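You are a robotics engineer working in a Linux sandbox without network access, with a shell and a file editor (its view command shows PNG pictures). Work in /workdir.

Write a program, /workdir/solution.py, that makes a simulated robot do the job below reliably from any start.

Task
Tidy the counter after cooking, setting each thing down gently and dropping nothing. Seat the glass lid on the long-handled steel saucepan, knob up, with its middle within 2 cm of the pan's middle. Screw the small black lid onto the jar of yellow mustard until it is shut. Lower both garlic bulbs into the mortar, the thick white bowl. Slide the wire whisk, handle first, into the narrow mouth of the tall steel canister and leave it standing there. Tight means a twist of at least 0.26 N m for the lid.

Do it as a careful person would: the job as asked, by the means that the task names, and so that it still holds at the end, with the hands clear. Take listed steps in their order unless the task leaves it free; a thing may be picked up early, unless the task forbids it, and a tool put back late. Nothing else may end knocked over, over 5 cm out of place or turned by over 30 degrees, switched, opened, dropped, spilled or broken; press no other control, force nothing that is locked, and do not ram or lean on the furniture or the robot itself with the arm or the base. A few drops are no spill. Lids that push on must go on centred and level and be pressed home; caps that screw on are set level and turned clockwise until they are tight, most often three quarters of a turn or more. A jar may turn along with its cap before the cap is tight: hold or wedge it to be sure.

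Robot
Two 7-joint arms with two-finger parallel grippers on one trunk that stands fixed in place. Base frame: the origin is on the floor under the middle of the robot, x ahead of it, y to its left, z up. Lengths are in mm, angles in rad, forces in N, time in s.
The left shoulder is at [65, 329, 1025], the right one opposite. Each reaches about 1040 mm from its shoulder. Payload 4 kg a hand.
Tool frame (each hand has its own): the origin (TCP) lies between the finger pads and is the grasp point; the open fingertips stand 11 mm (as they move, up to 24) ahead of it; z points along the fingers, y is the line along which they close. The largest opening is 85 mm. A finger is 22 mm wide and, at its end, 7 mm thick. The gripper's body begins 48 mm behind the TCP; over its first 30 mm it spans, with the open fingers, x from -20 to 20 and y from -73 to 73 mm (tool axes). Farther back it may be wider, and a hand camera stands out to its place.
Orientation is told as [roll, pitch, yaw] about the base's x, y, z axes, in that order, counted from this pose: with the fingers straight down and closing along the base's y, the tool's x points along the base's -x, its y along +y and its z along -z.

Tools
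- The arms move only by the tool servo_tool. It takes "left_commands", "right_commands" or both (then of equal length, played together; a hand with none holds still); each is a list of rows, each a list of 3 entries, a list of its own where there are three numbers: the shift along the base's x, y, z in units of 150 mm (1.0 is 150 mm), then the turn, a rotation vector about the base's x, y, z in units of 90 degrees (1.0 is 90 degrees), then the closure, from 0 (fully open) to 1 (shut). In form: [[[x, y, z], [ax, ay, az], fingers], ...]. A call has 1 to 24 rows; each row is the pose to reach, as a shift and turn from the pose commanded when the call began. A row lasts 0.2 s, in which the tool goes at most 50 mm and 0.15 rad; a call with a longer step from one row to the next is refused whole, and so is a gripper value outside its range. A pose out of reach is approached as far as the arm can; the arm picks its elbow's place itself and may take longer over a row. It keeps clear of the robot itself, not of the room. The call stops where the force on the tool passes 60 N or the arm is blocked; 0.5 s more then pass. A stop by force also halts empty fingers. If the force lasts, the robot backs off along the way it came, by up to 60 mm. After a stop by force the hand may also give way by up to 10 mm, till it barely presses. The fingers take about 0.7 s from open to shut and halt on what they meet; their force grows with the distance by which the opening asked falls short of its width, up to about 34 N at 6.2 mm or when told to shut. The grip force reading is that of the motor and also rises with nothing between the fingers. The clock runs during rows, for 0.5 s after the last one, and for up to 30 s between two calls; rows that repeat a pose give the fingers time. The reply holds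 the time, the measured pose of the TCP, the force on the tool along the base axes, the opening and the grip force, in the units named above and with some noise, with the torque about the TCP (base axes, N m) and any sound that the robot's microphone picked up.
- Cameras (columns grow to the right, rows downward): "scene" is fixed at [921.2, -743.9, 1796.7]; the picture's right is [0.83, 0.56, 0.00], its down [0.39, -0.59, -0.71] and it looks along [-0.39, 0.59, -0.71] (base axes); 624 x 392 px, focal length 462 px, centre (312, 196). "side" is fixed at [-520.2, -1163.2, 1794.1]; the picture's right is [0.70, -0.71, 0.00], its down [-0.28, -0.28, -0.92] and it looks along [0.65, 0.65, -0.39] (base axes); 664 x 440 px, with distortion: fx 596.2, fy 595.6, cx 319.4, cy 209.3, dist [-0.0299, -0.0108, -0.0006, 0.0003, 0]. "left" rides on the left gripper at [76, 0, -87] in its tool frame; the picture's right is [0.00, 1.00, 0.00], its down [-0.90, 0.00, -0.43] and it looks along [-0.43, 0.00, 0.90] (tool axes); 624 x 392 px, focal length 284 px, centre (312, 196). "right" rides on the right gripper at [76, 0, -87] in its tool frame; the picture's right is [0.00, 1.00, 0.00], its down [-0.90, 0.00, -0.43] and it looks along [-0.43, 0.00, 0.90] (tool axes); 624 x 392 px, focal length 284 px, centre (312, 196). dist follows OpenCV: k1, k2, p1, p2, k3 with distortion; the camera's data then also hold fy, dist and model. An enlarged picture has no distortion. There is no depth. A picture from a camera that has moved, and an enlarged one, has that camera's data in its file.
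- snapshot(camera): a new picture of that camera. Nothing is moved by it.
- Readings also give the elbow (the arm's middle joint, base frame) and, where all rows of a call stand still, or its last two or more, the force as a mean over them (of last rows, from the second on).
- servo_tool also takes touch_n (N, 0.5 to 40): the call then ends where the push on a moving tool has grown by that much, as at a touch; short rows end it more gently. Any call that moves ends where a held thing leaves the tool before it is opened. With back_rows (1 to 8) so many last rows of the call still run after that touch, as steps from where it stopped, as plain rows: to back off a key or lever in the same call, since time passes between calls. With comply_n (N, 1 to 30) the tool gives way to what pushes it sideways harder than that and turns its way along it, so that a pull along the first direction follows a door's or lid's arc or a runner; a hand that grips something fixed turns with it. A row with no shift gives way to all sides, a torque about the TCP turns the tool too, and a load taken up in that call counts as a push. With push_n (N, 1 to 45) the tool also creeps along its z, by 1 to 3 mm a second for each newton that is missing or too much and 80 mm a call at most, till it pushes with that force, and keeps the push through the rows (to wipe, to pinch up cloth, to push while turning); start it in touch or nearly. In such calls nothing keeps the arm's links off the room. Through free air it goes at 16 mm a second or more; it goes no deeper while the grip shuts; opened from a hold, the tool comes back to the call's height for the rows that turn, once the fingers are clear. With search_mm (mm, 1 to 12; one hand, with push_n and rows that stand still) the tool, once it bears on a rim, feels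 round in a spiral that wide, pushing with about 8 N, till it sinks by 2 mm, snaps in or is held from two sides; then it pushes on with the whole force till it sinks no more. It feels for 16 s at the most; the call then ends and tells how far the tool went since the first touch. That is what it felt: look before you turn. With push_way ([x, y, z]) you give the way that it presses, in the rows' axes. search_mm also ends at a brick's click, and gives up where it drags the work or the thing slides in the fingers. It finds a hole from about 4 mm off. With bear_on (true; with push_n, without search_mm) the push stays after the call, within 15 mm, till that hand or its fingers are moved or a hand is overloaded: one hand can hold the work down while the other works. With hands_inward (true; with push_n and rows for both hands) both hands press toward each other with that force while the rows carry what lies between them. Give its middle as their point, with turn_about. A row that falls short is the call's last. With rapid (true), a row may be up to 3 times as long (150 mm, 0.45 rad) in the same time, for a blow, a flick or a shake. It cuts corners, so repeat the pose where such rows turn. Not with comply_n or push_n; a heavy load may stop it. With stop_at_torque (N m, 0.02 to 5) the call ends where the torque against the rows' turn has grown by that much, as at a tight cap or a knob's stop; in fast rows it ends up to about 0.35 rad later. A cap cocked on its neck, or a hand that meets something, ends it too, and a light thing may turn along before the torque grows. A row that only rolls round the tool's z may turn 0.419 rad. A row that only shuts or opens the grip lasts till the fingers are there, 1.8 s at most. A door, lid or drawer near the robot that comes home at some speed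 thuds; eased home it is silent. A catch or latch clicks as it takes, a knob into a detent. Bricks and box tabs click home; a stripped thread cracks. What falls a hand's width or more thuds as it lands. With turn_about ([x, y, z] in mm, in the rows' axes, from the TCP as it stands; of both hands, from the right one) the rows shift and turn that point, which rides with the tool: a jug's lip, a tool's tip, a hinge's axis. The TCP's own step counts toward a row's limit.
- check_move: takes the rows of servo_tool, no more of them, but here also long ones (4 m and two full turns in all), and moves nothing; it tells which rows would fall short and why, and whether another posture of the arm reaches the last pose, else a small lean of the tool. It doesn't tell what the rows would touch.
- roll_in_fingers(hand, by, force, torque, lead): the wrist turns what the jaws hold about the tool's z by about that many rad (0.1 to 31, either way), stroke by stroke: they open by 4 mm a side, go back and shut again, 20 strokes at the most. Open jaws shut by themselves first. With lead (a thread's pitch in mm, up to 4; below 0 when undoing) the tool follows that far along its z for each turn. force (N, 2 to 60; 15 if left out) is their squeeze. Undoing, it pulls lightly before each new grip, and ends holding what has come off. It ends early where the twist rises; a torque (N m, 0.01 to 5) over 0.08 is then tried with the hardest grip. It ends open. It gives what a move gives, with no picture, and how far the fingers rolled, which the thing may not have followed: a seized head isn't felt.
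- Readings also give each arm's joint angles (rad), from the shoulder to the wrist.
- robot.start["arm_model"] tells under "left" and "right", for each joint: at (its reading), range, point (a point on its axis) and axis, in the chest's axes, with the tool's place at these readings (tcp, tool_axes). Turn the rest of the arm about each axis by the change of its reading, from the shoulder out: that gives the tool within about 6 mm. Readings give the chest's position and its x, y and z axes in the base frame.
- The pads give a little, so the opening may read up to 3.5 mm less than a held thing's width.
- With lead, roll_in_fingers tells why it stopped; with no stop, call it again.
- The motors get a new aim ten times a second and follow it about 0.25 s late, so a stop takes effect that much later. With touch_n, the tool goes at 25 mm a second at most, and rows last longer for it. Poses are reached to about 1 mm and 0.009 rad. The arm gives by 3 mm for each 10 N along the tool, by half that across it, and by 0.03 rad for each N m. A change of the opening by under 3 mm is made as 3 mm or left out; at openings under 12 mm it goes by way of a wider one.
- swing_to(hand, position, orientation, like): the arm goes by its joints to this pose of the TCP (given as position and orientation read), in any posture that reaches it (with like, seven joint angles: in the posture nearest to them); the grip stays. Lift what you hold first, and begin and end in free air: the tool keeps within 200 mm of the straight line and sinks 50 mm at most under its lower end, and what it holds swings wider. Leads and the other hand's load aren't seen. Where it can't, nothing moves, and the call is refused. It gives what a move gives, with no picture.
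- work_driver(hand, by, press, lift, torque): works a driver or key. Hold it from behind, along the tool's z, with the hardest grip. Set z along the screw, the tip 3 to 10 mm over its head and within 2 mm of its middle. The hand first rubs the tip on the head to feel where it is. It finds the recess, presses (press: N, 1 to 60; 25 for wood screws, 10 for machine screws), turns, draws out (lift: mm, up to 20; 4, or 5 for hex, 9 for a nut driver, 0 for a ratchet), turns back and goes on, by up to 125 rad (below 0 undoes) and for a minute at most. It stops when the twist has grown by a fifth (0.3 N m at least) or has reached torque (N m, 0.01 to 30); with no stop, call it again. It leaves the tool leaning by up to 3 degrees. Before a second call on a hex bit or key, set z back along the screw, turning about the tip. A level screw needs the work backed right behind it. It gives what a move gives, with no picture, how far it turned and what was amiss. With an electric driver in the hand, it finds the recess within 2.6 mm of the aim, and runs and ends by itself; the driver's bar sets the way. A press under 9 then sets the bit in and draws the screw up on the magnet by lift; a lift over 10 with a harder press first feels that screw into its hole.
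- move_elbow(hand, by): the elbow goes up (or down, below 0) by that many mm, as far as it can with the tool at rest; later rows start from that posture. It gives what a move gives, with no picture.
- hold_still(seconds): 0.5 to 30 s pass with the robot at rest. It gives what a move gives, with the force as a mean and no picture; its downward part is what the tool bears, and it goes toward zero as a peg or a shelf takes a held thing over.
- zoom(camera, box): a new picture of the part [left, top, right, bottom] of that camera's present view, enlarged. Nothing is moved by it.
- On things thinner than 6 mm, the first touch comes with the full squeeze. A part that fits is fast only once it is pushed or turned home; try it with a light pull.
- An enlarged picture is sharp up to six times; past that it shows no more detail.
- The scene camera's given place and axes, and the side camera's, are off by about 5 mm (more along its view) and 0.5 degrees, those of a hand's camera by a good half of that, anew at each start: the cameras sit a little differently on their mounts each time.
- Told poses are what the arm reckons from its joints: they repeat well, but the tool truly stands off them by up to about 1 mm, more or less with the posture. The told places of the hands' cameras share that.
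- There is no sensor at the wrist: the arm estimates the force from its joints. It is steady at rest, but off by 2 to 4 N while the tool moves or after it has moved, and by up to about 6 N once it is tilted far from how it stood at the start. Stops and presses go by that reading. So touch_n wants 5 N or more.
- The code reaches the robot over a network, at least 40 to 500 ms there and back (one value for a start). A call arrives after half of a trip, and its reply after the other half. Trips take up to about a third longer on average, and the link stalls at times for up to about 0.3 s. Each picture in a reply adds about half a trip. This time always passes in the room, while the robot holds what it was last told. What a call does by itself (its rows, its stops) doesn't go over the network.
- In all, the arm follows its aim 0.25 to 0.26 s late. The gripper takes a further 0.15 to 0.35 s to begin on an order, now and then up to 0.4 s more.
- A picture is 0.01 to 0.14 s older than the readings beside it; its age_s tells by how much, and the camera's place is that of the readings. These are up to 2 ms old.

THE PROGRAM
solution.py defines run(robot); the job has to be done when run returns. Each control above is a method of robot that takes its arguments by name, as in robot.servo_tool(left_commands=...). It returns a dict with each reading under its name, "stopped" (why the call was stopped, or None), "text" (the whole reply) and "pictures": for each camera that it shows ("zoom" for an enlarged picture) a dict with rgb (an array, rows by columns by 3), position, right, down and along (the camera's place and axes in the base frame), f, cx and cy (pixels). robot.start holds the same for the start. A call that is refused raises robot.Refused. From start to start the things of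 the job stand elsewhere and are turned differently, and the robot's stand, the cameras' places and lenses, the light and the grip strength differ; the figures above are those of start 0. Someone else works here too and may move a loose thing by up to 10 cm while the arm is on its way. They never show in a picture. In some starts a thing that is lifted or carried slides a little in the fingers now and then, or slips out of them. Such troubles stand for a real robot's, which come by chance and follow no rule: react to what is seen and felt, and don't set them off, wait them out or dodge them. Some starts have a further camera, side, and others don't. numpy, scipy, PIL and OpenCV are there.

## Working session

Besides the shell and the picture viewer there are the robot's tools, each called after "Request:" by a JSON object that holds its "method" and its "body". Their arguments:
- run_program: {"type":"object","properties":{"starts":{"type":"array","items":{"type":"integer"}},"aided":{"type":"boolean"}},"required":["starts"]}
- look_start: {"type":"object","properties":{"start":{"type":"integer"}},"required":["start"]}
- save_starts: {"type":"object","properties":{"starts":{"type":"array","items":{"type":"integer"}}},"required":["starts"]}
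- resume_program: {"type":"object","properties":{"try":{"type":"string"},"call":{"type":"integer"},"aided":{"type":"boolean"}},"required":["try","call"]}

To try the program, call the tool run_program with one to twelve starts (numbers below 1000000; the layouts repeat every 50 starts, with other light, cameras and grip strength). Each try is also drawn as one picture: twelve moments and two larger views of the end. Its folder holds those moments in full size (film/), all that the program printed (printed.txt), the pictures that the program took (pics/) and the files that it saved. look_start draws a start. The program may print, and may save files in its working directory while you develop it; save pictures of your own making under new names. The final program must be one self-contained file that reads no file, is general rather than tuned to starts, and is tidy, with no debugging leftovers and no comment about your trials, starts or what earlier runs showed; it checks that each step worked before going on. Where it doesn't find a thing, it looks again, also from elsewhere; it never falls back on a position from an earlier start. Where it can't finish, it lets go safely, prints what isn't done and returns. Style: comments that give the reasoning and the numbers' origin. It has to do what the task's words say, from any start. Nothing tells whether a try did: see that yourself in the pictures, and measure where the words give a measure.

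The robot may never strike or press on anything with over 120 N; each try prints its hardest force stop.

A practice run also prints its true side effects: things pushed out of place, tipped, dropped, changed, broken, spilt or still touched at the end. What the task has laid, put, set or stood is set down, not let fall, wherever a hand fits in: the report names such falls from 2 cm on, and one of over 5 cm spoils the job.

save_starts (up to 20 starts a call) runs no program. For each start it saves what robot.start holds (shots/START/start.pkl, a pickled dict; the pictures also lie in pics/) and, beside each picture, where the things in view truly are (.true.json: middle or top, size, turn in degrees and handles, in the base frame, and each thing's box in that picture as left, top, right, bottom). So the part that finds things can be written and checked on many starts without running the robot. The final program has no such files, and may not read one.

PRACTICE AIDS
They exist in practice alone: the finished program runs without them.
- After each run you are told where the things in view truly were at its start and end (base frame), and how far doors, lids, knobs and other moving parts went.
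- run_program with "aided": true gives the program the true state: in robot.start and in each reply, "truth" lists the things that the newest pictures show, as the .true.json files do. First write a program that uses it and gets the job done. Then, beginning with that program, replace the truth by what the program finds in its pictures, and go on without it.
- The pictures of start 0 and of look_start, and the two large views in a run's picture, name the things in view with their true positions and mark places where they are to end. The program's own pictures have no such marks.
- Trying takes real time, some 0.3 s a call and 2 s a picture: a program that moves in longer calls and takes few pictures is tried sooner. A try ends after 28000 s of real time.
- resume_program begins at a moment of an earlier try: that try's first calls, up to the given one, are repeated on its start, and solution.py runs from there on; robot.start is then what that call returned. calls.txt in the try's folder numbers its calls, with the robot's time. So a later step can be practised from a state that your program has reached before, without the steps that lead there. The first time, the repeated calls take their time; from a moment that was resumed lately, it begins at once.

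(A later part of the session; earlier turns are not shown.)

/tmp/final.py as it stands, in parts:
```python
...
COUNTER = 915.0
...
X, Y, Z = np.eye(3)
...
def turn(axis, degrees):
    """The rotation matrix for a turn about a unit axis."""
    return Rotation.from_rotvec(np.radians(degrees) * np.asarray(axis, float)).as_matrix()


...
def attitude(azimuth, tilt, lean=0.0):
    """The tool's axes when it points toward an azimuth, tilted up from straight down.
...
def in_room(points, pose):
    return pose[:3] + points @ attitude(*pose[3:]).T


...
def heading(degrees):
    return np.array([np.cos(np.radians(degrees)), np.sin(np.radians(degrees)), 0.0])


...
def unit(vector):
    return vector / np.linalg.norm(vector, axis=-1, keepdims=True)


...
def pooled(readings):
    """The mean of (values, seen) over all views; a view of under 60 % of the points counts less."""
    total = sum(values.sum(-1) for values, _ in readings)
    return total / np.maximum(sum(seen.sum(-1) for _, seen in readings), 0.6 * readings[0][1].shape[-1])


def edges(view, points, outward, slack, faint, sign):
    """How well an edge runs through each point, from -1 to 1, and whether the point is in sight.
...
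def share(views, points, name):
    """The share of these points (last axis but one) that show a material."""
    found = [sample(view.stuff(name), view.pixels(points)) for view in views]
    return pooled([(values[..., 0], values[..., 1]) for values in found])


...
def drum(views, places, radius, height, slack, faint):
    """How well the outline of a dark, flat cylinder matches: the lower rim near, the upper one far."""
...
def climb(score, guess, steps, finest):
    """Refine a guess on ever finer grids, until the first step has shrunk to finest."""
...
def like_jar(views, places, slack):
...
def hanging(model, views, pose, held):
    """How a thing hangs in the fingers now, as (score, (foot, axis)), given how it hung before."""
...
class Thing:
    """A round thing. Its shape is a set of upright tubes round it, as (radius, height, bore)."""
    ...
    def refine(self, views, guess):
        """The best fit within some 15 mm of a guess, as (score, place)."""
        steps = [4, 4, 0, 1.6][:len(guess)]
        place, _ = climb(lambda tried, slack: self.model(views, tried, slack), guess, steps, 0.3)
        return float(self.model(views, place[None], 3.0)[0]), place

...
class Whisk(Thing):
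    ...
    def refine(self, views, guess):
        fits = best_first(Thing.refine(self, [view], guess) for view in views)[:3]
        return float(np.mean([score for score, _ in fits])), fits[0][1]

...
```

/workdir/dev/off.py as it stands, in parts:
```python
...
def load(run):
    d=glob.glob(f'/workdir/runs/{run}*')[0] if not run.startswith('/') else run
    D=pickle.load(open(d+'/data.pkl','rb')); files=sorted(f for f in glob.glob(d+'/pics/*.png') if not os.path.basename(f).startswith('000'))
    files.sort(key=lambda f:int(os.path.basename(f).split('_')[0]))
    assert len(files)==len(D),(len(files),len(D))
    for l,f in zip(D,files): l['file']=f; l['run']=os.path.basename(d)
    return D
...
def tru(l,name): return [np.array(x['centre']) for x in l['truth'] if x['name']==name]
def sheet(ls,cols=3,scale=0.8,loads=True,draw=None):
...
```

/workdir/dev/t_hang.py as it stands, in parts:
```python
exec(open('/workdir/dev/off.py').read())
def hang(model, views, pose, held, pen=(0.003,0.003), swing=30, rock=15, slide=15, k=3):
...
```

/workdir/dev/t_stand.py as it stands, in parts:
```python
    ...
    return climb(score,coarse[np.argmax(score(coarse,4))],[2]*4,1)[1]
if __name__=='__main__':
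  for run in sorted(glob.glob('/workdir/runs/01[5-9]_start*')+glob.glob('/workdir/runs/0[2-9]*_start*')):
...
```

```bash
cd /workdir && grep -h "HANG like_cap" runs/022_start1{1,3,9}/log.txt | cut -c1-200; grep -E "roll_|CAP" runs/022_start14/log.txt | head -9 | cut -c1-190; cat > /tmp/a.py <<'E'
exec(open('dev/off.py').read())
ls=[]
for s,n in ((11,2),(13,1),(19,2)):
    ls+=[l for l in load(f'022_start{s}') if 'seat_cap' in l['where']][:n]
ls+=[l for l in load('022_start14') if 'screw_on' in l['where']][:1]
sheet(ls,cols=3,scale=0.8,loads=False)
E
python3 /tmp/a.py
```

```text
   HANG like_cap 0.17 [0.2 -0.0 22.7] [-0.007 -0.002 -1.000] -> [10.4 2.6 27.4] [-0.012 -0.203 -0.979] tilt 11.6 centre [653.6 80.7 1020.8] [([643.0, 79.0, 1026.0], 0)]
   HANG like_cap 0.4 [-0.4 0.0 22.9] [0.001 0.007 -1.000] -> [0.3 0.1 23.5] [-0.004 -0.001 -1.000] tilt 0.3 centre [641.6 80.8 1024.8] [([641.0, 82.0, 1025.0], 0)]
   HANG like_cap 0.27 [0.4 -0.0 23.1] [-0.005 -0.004 -1.000] -> [2.2 0.0 22.3] [-0.025 -0.006 -1.000] tilt 1.3 centre [624.4 76.6 1026.5] [([622.0, 76.0, 1028.0], 1)]
   HANG like_cap 0.24 [-0.7 -0.0 23.0] [0.003 -0.000 -1.000] -> [3.5 1.1 17.8] [-0.104 -0.084 -0.991] tilt 7.7 centre [626.2 76.4 1030.6] [([623.0, 75.0, 1035.0], 0)]
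   HANG like_cap 0.31 [-0.5 -0.0 23.3] [-0.001 -0.002 -1.000] -> [-0.6 2.5 36.8] [-0.085 -0.186 -0.979] tilt 11.7 centre [623.2 71.6 1011.8] [([622.0, 73.0, 1031.0], 0)]
   HANG like_cap 0.17 [-0.4 -0.0 23.7] [0.004 0.002 -1.000] -> [1.7 2.7 40.9] [-0.099 -0.196 -0.976] tilt 13.0 centre [589.1 142.7 1008.4] [([588.0, 142.0, 1029.0], 2)]
   HANG like_cap 0.21 [-0.4 0.0 23.5] [0.003 -0.002 -1.000] -> [-0.0 0.0 24.1] [0.023 -0.002 -1.000] tilt 1.4 centre [587.7 142.5 1025.1] [([588.0, 141.0, 1036.0], 0)]
   HANG like_cap 0.25 [0.3 -0.0 23.2] [-0.007 0.001 -1.000] -> [6.4 1.0 23.1] [-0.057 -0.073 -0.996] tilt 5.2 centre [590.5 148.2 1026.2] [([588.0, 143.0, 1029.0], 1)]
   HANG like_cap 0.46 [-0.4 -0.0 23.3] [0.002 -0.001 -1.000] -> [0.0 0.1 23.3] [-0.003 -0.012 -1.000] tilt 0.7 centre [589.2 144.4 1024.4] [([590.0, 144.0, 1025.0], 0)]
148 t280 L roll_ close_jar>screw_on>twist [621.2 57.9 1015.8 -3.7 -0.2 0.0] w74.3 F[-1 1 -0] q[0.5 0.8 0.0 0.7 -0.0 1.6 -0.4]  1.222 
151 t293 L roll_ close_jar>screw_on>twist [621.1 58.0 1015.4 -4.4 0.3 0.2] w74.8 F[-0 1 1] q[0.5 0.8 0.0 0.7 -0.0 1.6 -0.4]  1.222 
154 t306 L roll_ close_jar>screw_on>twist [621.8 58.2 1014.8 -4.1 0.0 -0.2] w74.3 F[-1 0 -0] q[0.5 0.8 0.0 0.7 -0.0 1.6 -0.4]  1.222 
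157 t328 L roll_ close_jar>screw_on>twist [620.6 57.2 1013.8 50.3 0.1 -0.3] w73.5 F[-1 0 2] q[0.5 0.8 0.2 0.7 -0.1 1.6 -1.3] STOP the twist at the wrist rose to the torque asked for 0.716 
   CAP 79.0 0.86
   CAP 75.5 0.82
163 t344 L roll_ close_jar>screw_on>twist [621.2 58.5 1017.9 54.3 -0.0 0.0] w73.9 F[-1 -0 -0] q[0.5 0.8 0.2 0.7 -0.2 1.6 -1.3]  -1.222 
166 t356 L roll_ close_jar>screw_on>twist [620.8 58.0 1018.4 53.8 -0.1 -0.1] w74.3 F[0 1 -0] q[0.5 0.8 0.2 0.7 -0.2 1.6 -1.3]  -1.222 
169 t369 L roll_ close_jar>screw_on>twist [621.4 58.0 1018.9 53.9 -0.0 0.0] w74.3 F[-0 0 -1] q[0.5 0.8 0.2 0.7 -0.2 1.6 -1.3]  -1.222 
```

View /tmp/m1.png

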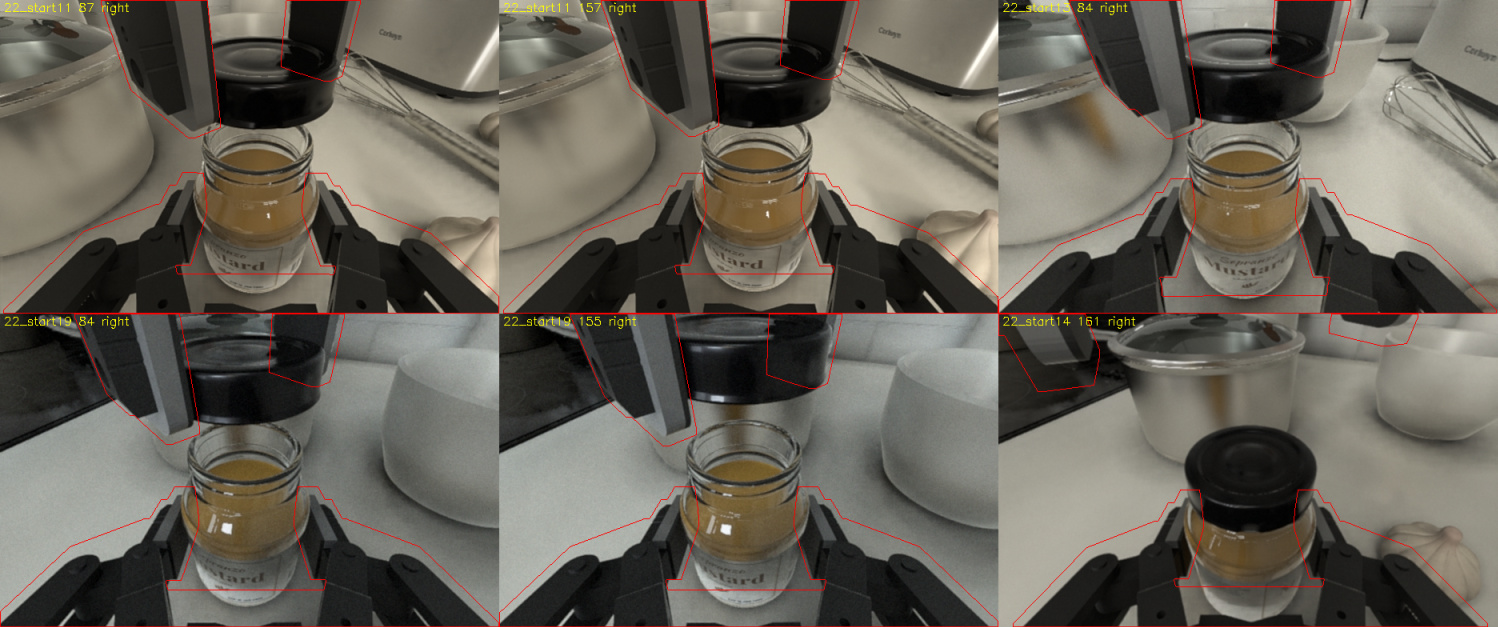

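```bash
cd /workdir && awk '$3=="L" || $3=="R" {match($0,/q\[[^]]*\]/); q=substr($0,RSTART+2,RLENGTH-3); split(q,a," "); k=$3; if ((a[1]-p[k])^2>0.5) print $1,$3,$4,$5,$6,$7,$8,$9,$10,"q",a[1],a[2],a[3],"from",p[k],p2[k]; p[k]=a[1]; p2[k]=a[2]}' runs/022_start10/log.txt | head -14 | cut -c1-160; grep -E "seat_cap>feel|HANG like_cap|jar\[" runs/022_start14/log.txt | sed -n 1,14p | sed 's/STOP.*//' | cut -c1-200;  cat > /tmp/a.py <<'E'
exec(open('dev/off.py').read())
ls=[l for l in load('022_start16') if l['where'].endswith('insert_whisk>views>pictures')][:2]+[l for l in load('022_start15') if l['where'].endswith('insert_whisk>views>pictures')][:2]
sheet(ls,cols=2,scale=1.0,loads=False)
for l in ls: print(l['arms']['left']['pose'].round(),l['arms']['right']['pose'].round())
E
python3 /tmp/a.py
```

```text
238 L servo survey>inspect>travel [747.2 228.4 1179.9 -8.3 30.2 q 2.9 -0.7 2.0 from 1.0 -0.6
246 L servo grip>travel>park>travel [429.9 420.1 1285.4 -0.2 41.8 q 1.2 -0.6 0.6 from 3.0 -0.6
285 L servo survey>inspect>travel [751.9 229.8 1179.6 -8.3 30.0 q 2.9 -0.8 1.9 from 1.2 -0.6
290 L servo let_go>park>travel [429.6 420.5 1285.0 -0.2 41.9 q 1.6 -0.8 0.5 from 3.1 -1.0
296 L servo survey>travel [520.2 39.8 1289.9 -9.7 44.9 q 2.9 -0.3 1.7 from 1.9 -0.5
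299 L servo survey>travel>park>travel [430.0 419.7 1285.0 -0.5 42.5 q 1.6 -0.8 0.5 from 2.9 -0.3
309 L servo survey>inspect>travel [752.2 231.4 1180.4 -8.1 29.8 q 2.9 -0.9 1.6 from 1.6 -0.8
314 L servo let_go>park>travel [430.0 420.3 1284.6 -0.0 42.0 q 1.6 -0.8 0.5 from 3.1 -1.0
323 L servo survey>travel>park>travel [430.3 420.7 1285.2 -0.2 42.1 q 1.7 -0.8 0.5 from 2.7 -0.5
328 R servo survey>travel [569.9 -320.3 1289.6 0.4 42.0 q -1.2 0.1 -1.3 from -0.1 0.3
333 L servo survey>inspect>travel [752.6 230.9 1180.1 -7.9 29.8 q 2.9 -0.9 1.5 from 1.7 -0.8
338 L servo let_go>park>travel [429.9 420.1 1284.9 -0.1 42.0 q 1.6 -0.8 0.5 from 3.1 -1.0
357 L servo survey>inspect>travel [750.2 228.3 1180.2 -8.3 30.0 q 2.9 -0.9 1.6 from 1.6 -0.8
362 L servo let_go>park>travel [430.0 420.1 1285.2 -0.5 41.9 q 1.6 -0.8 0.5 from 3.1 -1.0
       glass lid[571 260]0.92[-0.8 0.2] black lid[550 59]0.90[0.5 -1.0] jar[622 58]0.79[0.5 0.0] garlic[665 -37]0.42[-0.2 -0.2]
       saucepan[774 172]0.57[4.2 2.2] jar[622 58]0.99[0.5 0.0] mortar[884 -54]0.77[3.0 -0.2] garlic[665 -37]1.15[-0.2 -0.2]
       black lid[550 59]0.84[0.5 -1.0] jar[620 58]1.10[-0.5 0.2] garlic[665 -37]1.09[-0.2 -0.2] garlic[640 -290]0.65[0.2 -0.5]
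       black lid[550 61]0.81[0.0 1.0] jar[620 58]0.93[-0.5 0.2]
       black lid[551 60]0.78[1.2 0.5] jar[620 58]0.92[-0.5 0.2]
       jar[625 61]0.64[4.2 2.8] garlic[665 -37]0.54[-0.2 -0.2]
       jar[629 62]0.70[8.0 3.5] garlic[665 -37]0.60[-0.2 -0.2]
       jar[624 60]0.75[3.2 1.5] garlic[665 -37]0.67[-0.2 -0.2]
   HANG like_cap 0.51 [-0.1 -0.0 23.6] [0.004 0.003 -1.000] -> [-1.5 0.3 19.8] [0.028 -0.021 -0.999] tilt 2.2 centre [624.4 58.6 1030.2] [([624.0, 59.0, 1027.0], 0)]
86 t184 L servo close_jar>seat_cap>feel>creep [625.4 60.1 1024.2 66.0 1.7 1.0] w50.4 F[-1 1 0] q[0.5 0.9 0.3 0.6 -0.2 1.7 -1.5] 
87 t186 L servo close_jar>seat_cap>feel>move [624.6 60.9 1028.1 66.0 1.6 1.5] w50.4 F[-1 1 -0] q[0.5 0.9 0.3 0.6 -0.2 1.7 -1.5]   ('[-2 0 17]', 3) 
88 t188 L servo close_jar>seat_cap>feel>creep [624.2 59.9 1023.8 66.0 1.5 1.3] w50.4 F[-1 0 0] q[0.5 0.9 0.3 0.6 -0.2 1.7 -1.5] 
91 t192 L servo close_jar>seat_cap>feel>creep [623.6 60.4 1023.1 66.0 1.7 1.0] w50.4 F[0 1 1] q[0.5 0.9 0.3 0.6 -0.2 1.7 -1.5] 
92 t193 L servo close_jar>seat_cap>feel>move [624.1 60.3 1027.8 66.0 1.7 1.5] w50.4 F[-2 0 2] q[0.5 0.9 0.3 0.6 -0.2 1.7 -1.5]   ('[-1 -0 17]', 4) 
[ 345.  -94. 1252.  -35.   52.   -0.] [ 524. -226. 1336.   75.   95.    0.]
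[ 487.   -5. 1252.  -80.   52.    0.] [ 524. -226. 1336.   75.   95.    0.]
[ 394. -160. 1252.  -35.   52.    0.] [ 570. -291. 1334.   65.  101.    0.]
[ 535.  -70. 1252.  -80.   52.   -0.] [ 570. -291. 1334.   65.  101.    0.]
```

View /tmp/m1.png

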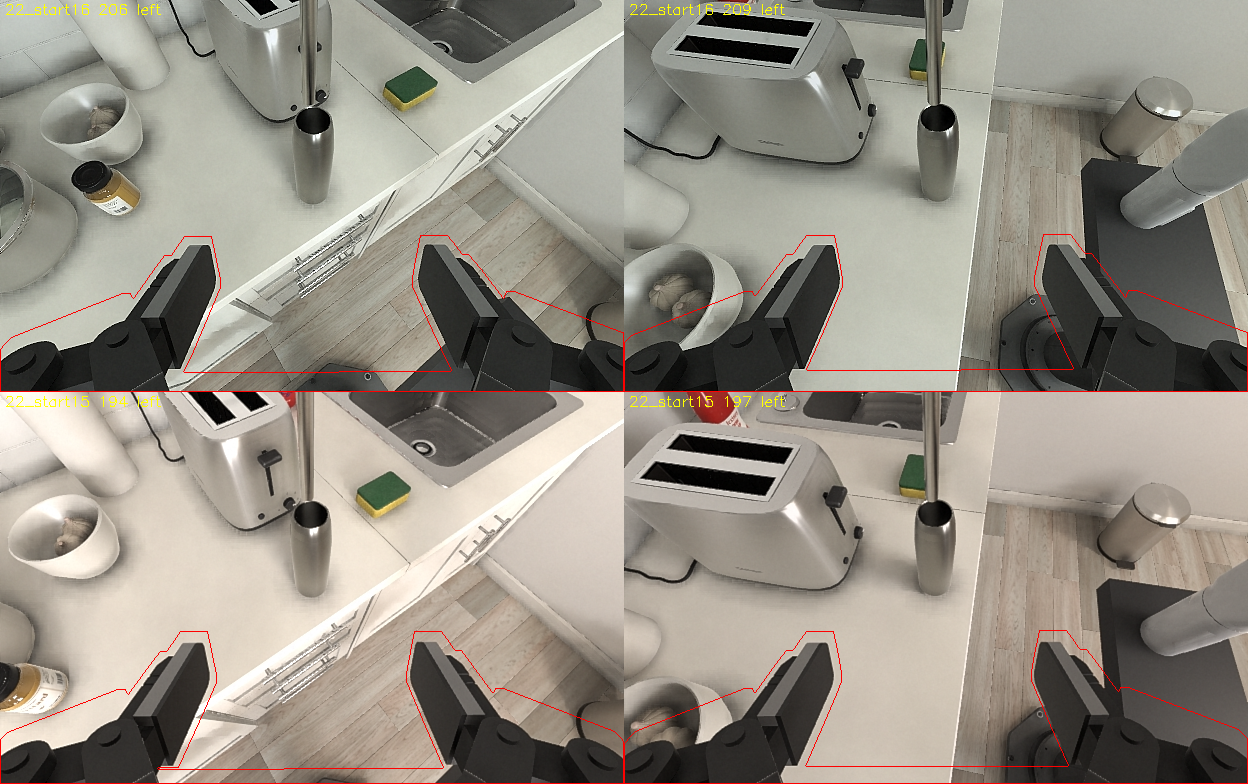

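```bash
cd /workdir && cat > dev/t_cap2.py <<'E'
exec(open('/workdir/dev/off.py').read())
def like_skirt(views, places, slack):
    view,=views
    toward=unit((view.position-places)*[1,1,0])
    wall=np.stack([places+25*toward@turn(Z,a).T+h*Z for a in (-45,-22,0,22,45) for h in (3,9)],1)
    return share(views,wall,'black')*drum(views,places,25,12,slack,0.12)
def like_low(views, places, slack):
    # lower near rim and the two sides only
    view,=views
    toward=unit((view.position-places)*[1,1,0])
    out=np.stack([toward@turn(Z,a).T for a in np.linspace(-76,76,17)],1)
    low=edges(view,places[:,None]+25*out,out,slack,0.12,1)
    wall=np.concatenate([places[:,None]+25*out[:,2:-2:2]+h*Z for h in (3,9)],1)
    return share(views,wall,'black')*pooled([low])
def like_both(views,places,slack): return (like_low(views,places,slack)+like_skirt(views,places,slack))/2
def like_drum(views,places,slack): return drum(views,places,25,12,slack,0.12)
runs=sorted(glob.glob('/workdir/runs/018_start*')+glob.glob('/workdir/runs/02[02-9]_start*'))
if __name__=='__main__':
  E={}
  for run in runs:
    try: D=load(run)
    except Exception: continue
    for l in [l for l in D if 'seat_cap' in l['where']]:
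        pose=l['arms']['left']['pose']; T=[x for x in l['truth'] if x['name']=='lid'][0]; t=np.array(T['centre']); V=[view(l,False)]; held=(np.array([0,0,23.]),Z@attitude(*pose[3:]))
        out=[]
        for m in (like_cap,like_skirt,like_both,like_drum):
            s,h=hanging(m,V,pose,held); e=in_room(h[0]+6.5*h[1],pose)-t; tl=np.degrees(np.arccos((attitude(*pose[3:])@h[1])[2]))
            out.append(f"{s:.2f} {np.hypot(*e[:2]):4.1f} {e[2]:5.1f} t{tl:2.0f}"); E.setdefault(m.__name__,[]).append([s,np.hypot(*e[:2]),abs(e[2]),abs(tl-T['tilt'])])
        if max(v[-1][1] for v in E.values())>1.5 or min(v[-1][0] for v in E.values())<0.35: print(run[-11:],T['tilt'],' | '.join(out))
  for k,v in E.items(): print(k,len(v),np.min(v,0).round(2),np.mean(v,0).round(2),np.max(v,0).round(2))
E
cat > dev/t_jar3.py <<'E'
exec(open('/workdir/dev/off.py').read())
runs=sorted(glob.glob('/workdir/runs/018_start*')+glob.glob('/workdir/runs/02[02-9]_start*'))
J=Thing('jar',like_jar,(30,66,0)); R=[]
for run in runs:
    try: D=load(run)
    except Exception: continue
    ins=[l for l in D if l['where'].endswith('close_jar>views>pictures')]; g=[l for l in D if l['where'].endswith('has_moved>look>views>pictures') and l['cam']=='right' and 55<l['arms']['right']['opening']<62 and abs(l['arms']['right']['pose'][4]-75)<2]
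    if not ins or not g: continue
    a,b=ins[0],g[0]; az=b['arms']['right']['pose'][3]; fr=np.array([heading(az),heading(az+90)])
    ta=np.array([*tru(a,'mustard jar')[0][:2],COUNTER]); tb=np.array([*tru(b,'mustard jar')[0][:2],COUNTER])
    ea=fr@(J.refine([view(a)],ta)[1]-ta); V=[view(b)]; s,p=J.refine(V,tb); eb=fr@(p-tb)
    q,s2=climb(lambda t,sl:like_jar(V,t,sl),p,[2,2,2],0.25); ec=fr@(q-tb)
    print(run[-11:],a['cam'],'inspect',ea.round(1),'grip',round(s,2),eb.round(1),'free z',ec.round(1),round(q[2]-COUNTER,1),'fix',b['arms']['right']['fix'].round(1)); R.append([ea[0],eb[0],ec[0],ea[1],eb[1],ec[1]])
print(np.mean(R,0).round(2),np.std(R,0).round(2))
E
(python3 dev/t_cap2.py > /tmp/cap.txt 2>&1 &); python3 dev/t_jar3.py; sleep 100; cat /tmp/cap.txt
```

```text
/018_start1 left inspect [-0.9  1.5] grip 0.83 [-0.3  2.9] free z [0.8 2.4] -1.2 fix [ 0.2 -0.5  0.  -0.1]
/018_start2 left inspect [-0.1  0.7] grip 0.88 [0.7 0.8] free z [2.2 0.4] -1.0 fix [-1.3  0.9  2.2 -0.1]
/018_start3 left inspect [-0.3  0.2] grip 0.94 [ 1.6 -0.5] free z [ 0.9 -0.6] 0.8 fix [ 1.3  1.3 -7.2  0.2]
/018_start4 left inspect [0.5 0.6] grip 0.89 [-0.5  0.2] free z [-2.5  0. ] 0.5 fix [-3.1 -1.5 -5.9  0.2]
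/018_start5 right inspect [-0.3  0.1] grip 0.89 [-1.   0.4] free z [-1.5  0.5] 0.5 fix [ 0.1  0.3 -2.7 -0.3]
/018_start6 right inspect [-0.6 -1. ] grip 0.85 [ 0.7 -0.8] free z [ 1.2 -0.9] -0.5 fix [ 0.6 -1.7 -1.3 -0.2]
/018_start7 left inspect [ 0.2 -0.1] grip 0.86 [0.3 0.7] free z [0.3 0.7] -0.2 fix [ 0.  -2.   0.6  0.2]
/018_start9 left inspect [-0.6  1. ] grip 0.89 [-1.5 -0.4] free z [-1.2 -0.4] -0.2 fix [-1.2 -0.7  0.  -0.4]
/020_start8 left inspect [ 0.6 -0.5] grip 0.9 [0.3 0.7] free z [-1.1  0.5] 1.0 fix [-0.8 -1.3 -4.6 -0.2]
022_start11 left inspect [ 0.8 -2.1] grip 0.89 [ 1.2 -1.2] free z [ 1.2 -1.2] 0.0 fix [-3.5  1.9 -0.4  0.2]
022_start12 left inspect [-0.3 -0.1] grip 0.86 [-0.8  0.1] free z [-0.6 -0. ] -0.2 fix [0.1 1.  1.7 0. ]
022_start13 left inspect [ 1.  -0.2] grip 0.87 [-0.5 -0. ] free z [-0.7 -0.3] 0.2 fix [ 1.6  0.2  4.5 -0. ]
022_start14 left inspect [-0.3  0.4] grip 0.72 [ 4.9 -0.1] free z [ 1.  -0.2] 4.2 fix [-0.4 -0.3 -6.2  0.1]
022_start15 left inspect [0.3 1.5] grip 0.81 [-0.7  0.3] free z [1.9 0.9] -2.2 fix [ 0.9  1.3 -5.8 -0.5]
022_start16 left inspect [-1.3  0.1] grip 0.92 [0.2 1. ] free z [-0.4  1. ] 0.8 fix [-0.1 -1.2  1.8 -0.4]
022_start17 right inspect [-0.1  1.8] grip 0.96 [ 1.  -0.3] free z [ 1.2 -0.4] -0.2 fix [ 1.6 -0.1  2.8  0. ]
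022_start18 left inspect [-0.8 -0.5] grip 0.86 [0.2 0.5] free z [0.8 0.5] -0.8 fix [-1.  -2.5 -0.8  0.3]
022_start19 left inspect [-1.7 -0. ] grip 0.76 [1.9 1.1] free z [-1.   0.8] 1.2 fix [ 1.1  1.5  0.8 -0.1]
[-0.22  0.43  0.14  0.19  0.29  0.21] [0.7  1.4  1.27 0.92 0.87 0.8 ]
/018_start1 0 0.48  1.6  -1.7 t 1 | 0.59  0.5  -1.1 t 1 | 0.63  1.5  -1.4 t 3 | 0.62  0.4  -0.9 t 2
/018_start2 0 0.38  1.5  -0.9 t 2 | 0.54  0.8  -0.8 t 2 | 0.60  0.7  -0.6 t 1 | 0.57  0.1  -0.4 t 2
/018_start5 5 0.41  0.8  -1.6 t 5 | 0.64  1.3  -1.9 t 4 | 0.69  2.4  -2.5 t 5 | 0.68  0.8  -1.6 t 4
022_start11 0 0.39  1.4  -0.0 t 1 | 0.63  1.5  -0.3 t 0 | 0.65  1.5   0.5 t 1 | 0.65  1.5  -0.5 t 0
022_start13 1 0.37  1.8  -1.4 t 1 | 0.54  1.5  -1.3 t 2 | 0.63  1.1  -1.0 t 1 | 0.60  1.1  -0.8 t 3
022_start13 0 0.27 21.5 -15.9 t 4 | 0.33 10.8  -4.8 t 6 | 0.41  2.4   0.3 t10 | 0.37 10.6  -4.2 t 4
022_start13 0 0.20 12.9  -5.4 t 9 | 0.59  0.5  -0.9 t 1 | 0.60  1.7  -1.5 t 2 | 0.63  0.8  -0.9 t 2
022_start17 0 0.49  0.3   0.2 t 2 | 0.53  2.9  -1.1 t 1 | 0.64  0.7  -0.1 t 3 | 0.65  0.3   0.2 t 2
022_start18 1 0.45  1.6  -1.3 t 1 | 0.60  1.7  -1.3 t 0 | 0.64  1.6  -1.3 t 0 | 0.64  0.8  -0.7 t 2
022_start19 2 0.22  4.2  -6.8 t14 | 0.40  0.4   2.3 t 8 | 0.51  0.9   2.3 t 8 | 0.51  0.5  -0.1 t 4
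022_start19 0 0.18  3.2 -11.2 t 7 | 0.26  5.8  -5.4 t 8 | 0.23  1.4   5.8 t24 | 0.29  1.4   0.2 t 2
022_start19 1 0.24  5.7  -2.8 t 5 | 0.41  0.5   2.3 t 9 | 0.52  0.5   2.3 t10 | 0.35  1.5   3.5 t14
like_cap 24 [0.18 0.14 0.01 0.05] [0.42 2.65 2.57 2.31] [ 0.56 21.45 15.89 11.84]
like_skirt 24 [0.26 0.21 0.3  0.29] [0.56 1.53 1.6  1.99] [ 0.65 10.8   5.38  7.78]
like_both 24 [0.23 0.26 0.15 0.09] [0.62 1.1  1.47 2.96] [ 0.69  2.43  5.76 24.12]
like_drum 24 [0.29 0.11 0.08 0.06] [0.58 1.18 1.24 2.56] [ 0.71 10.63  4.17 13.28]
```

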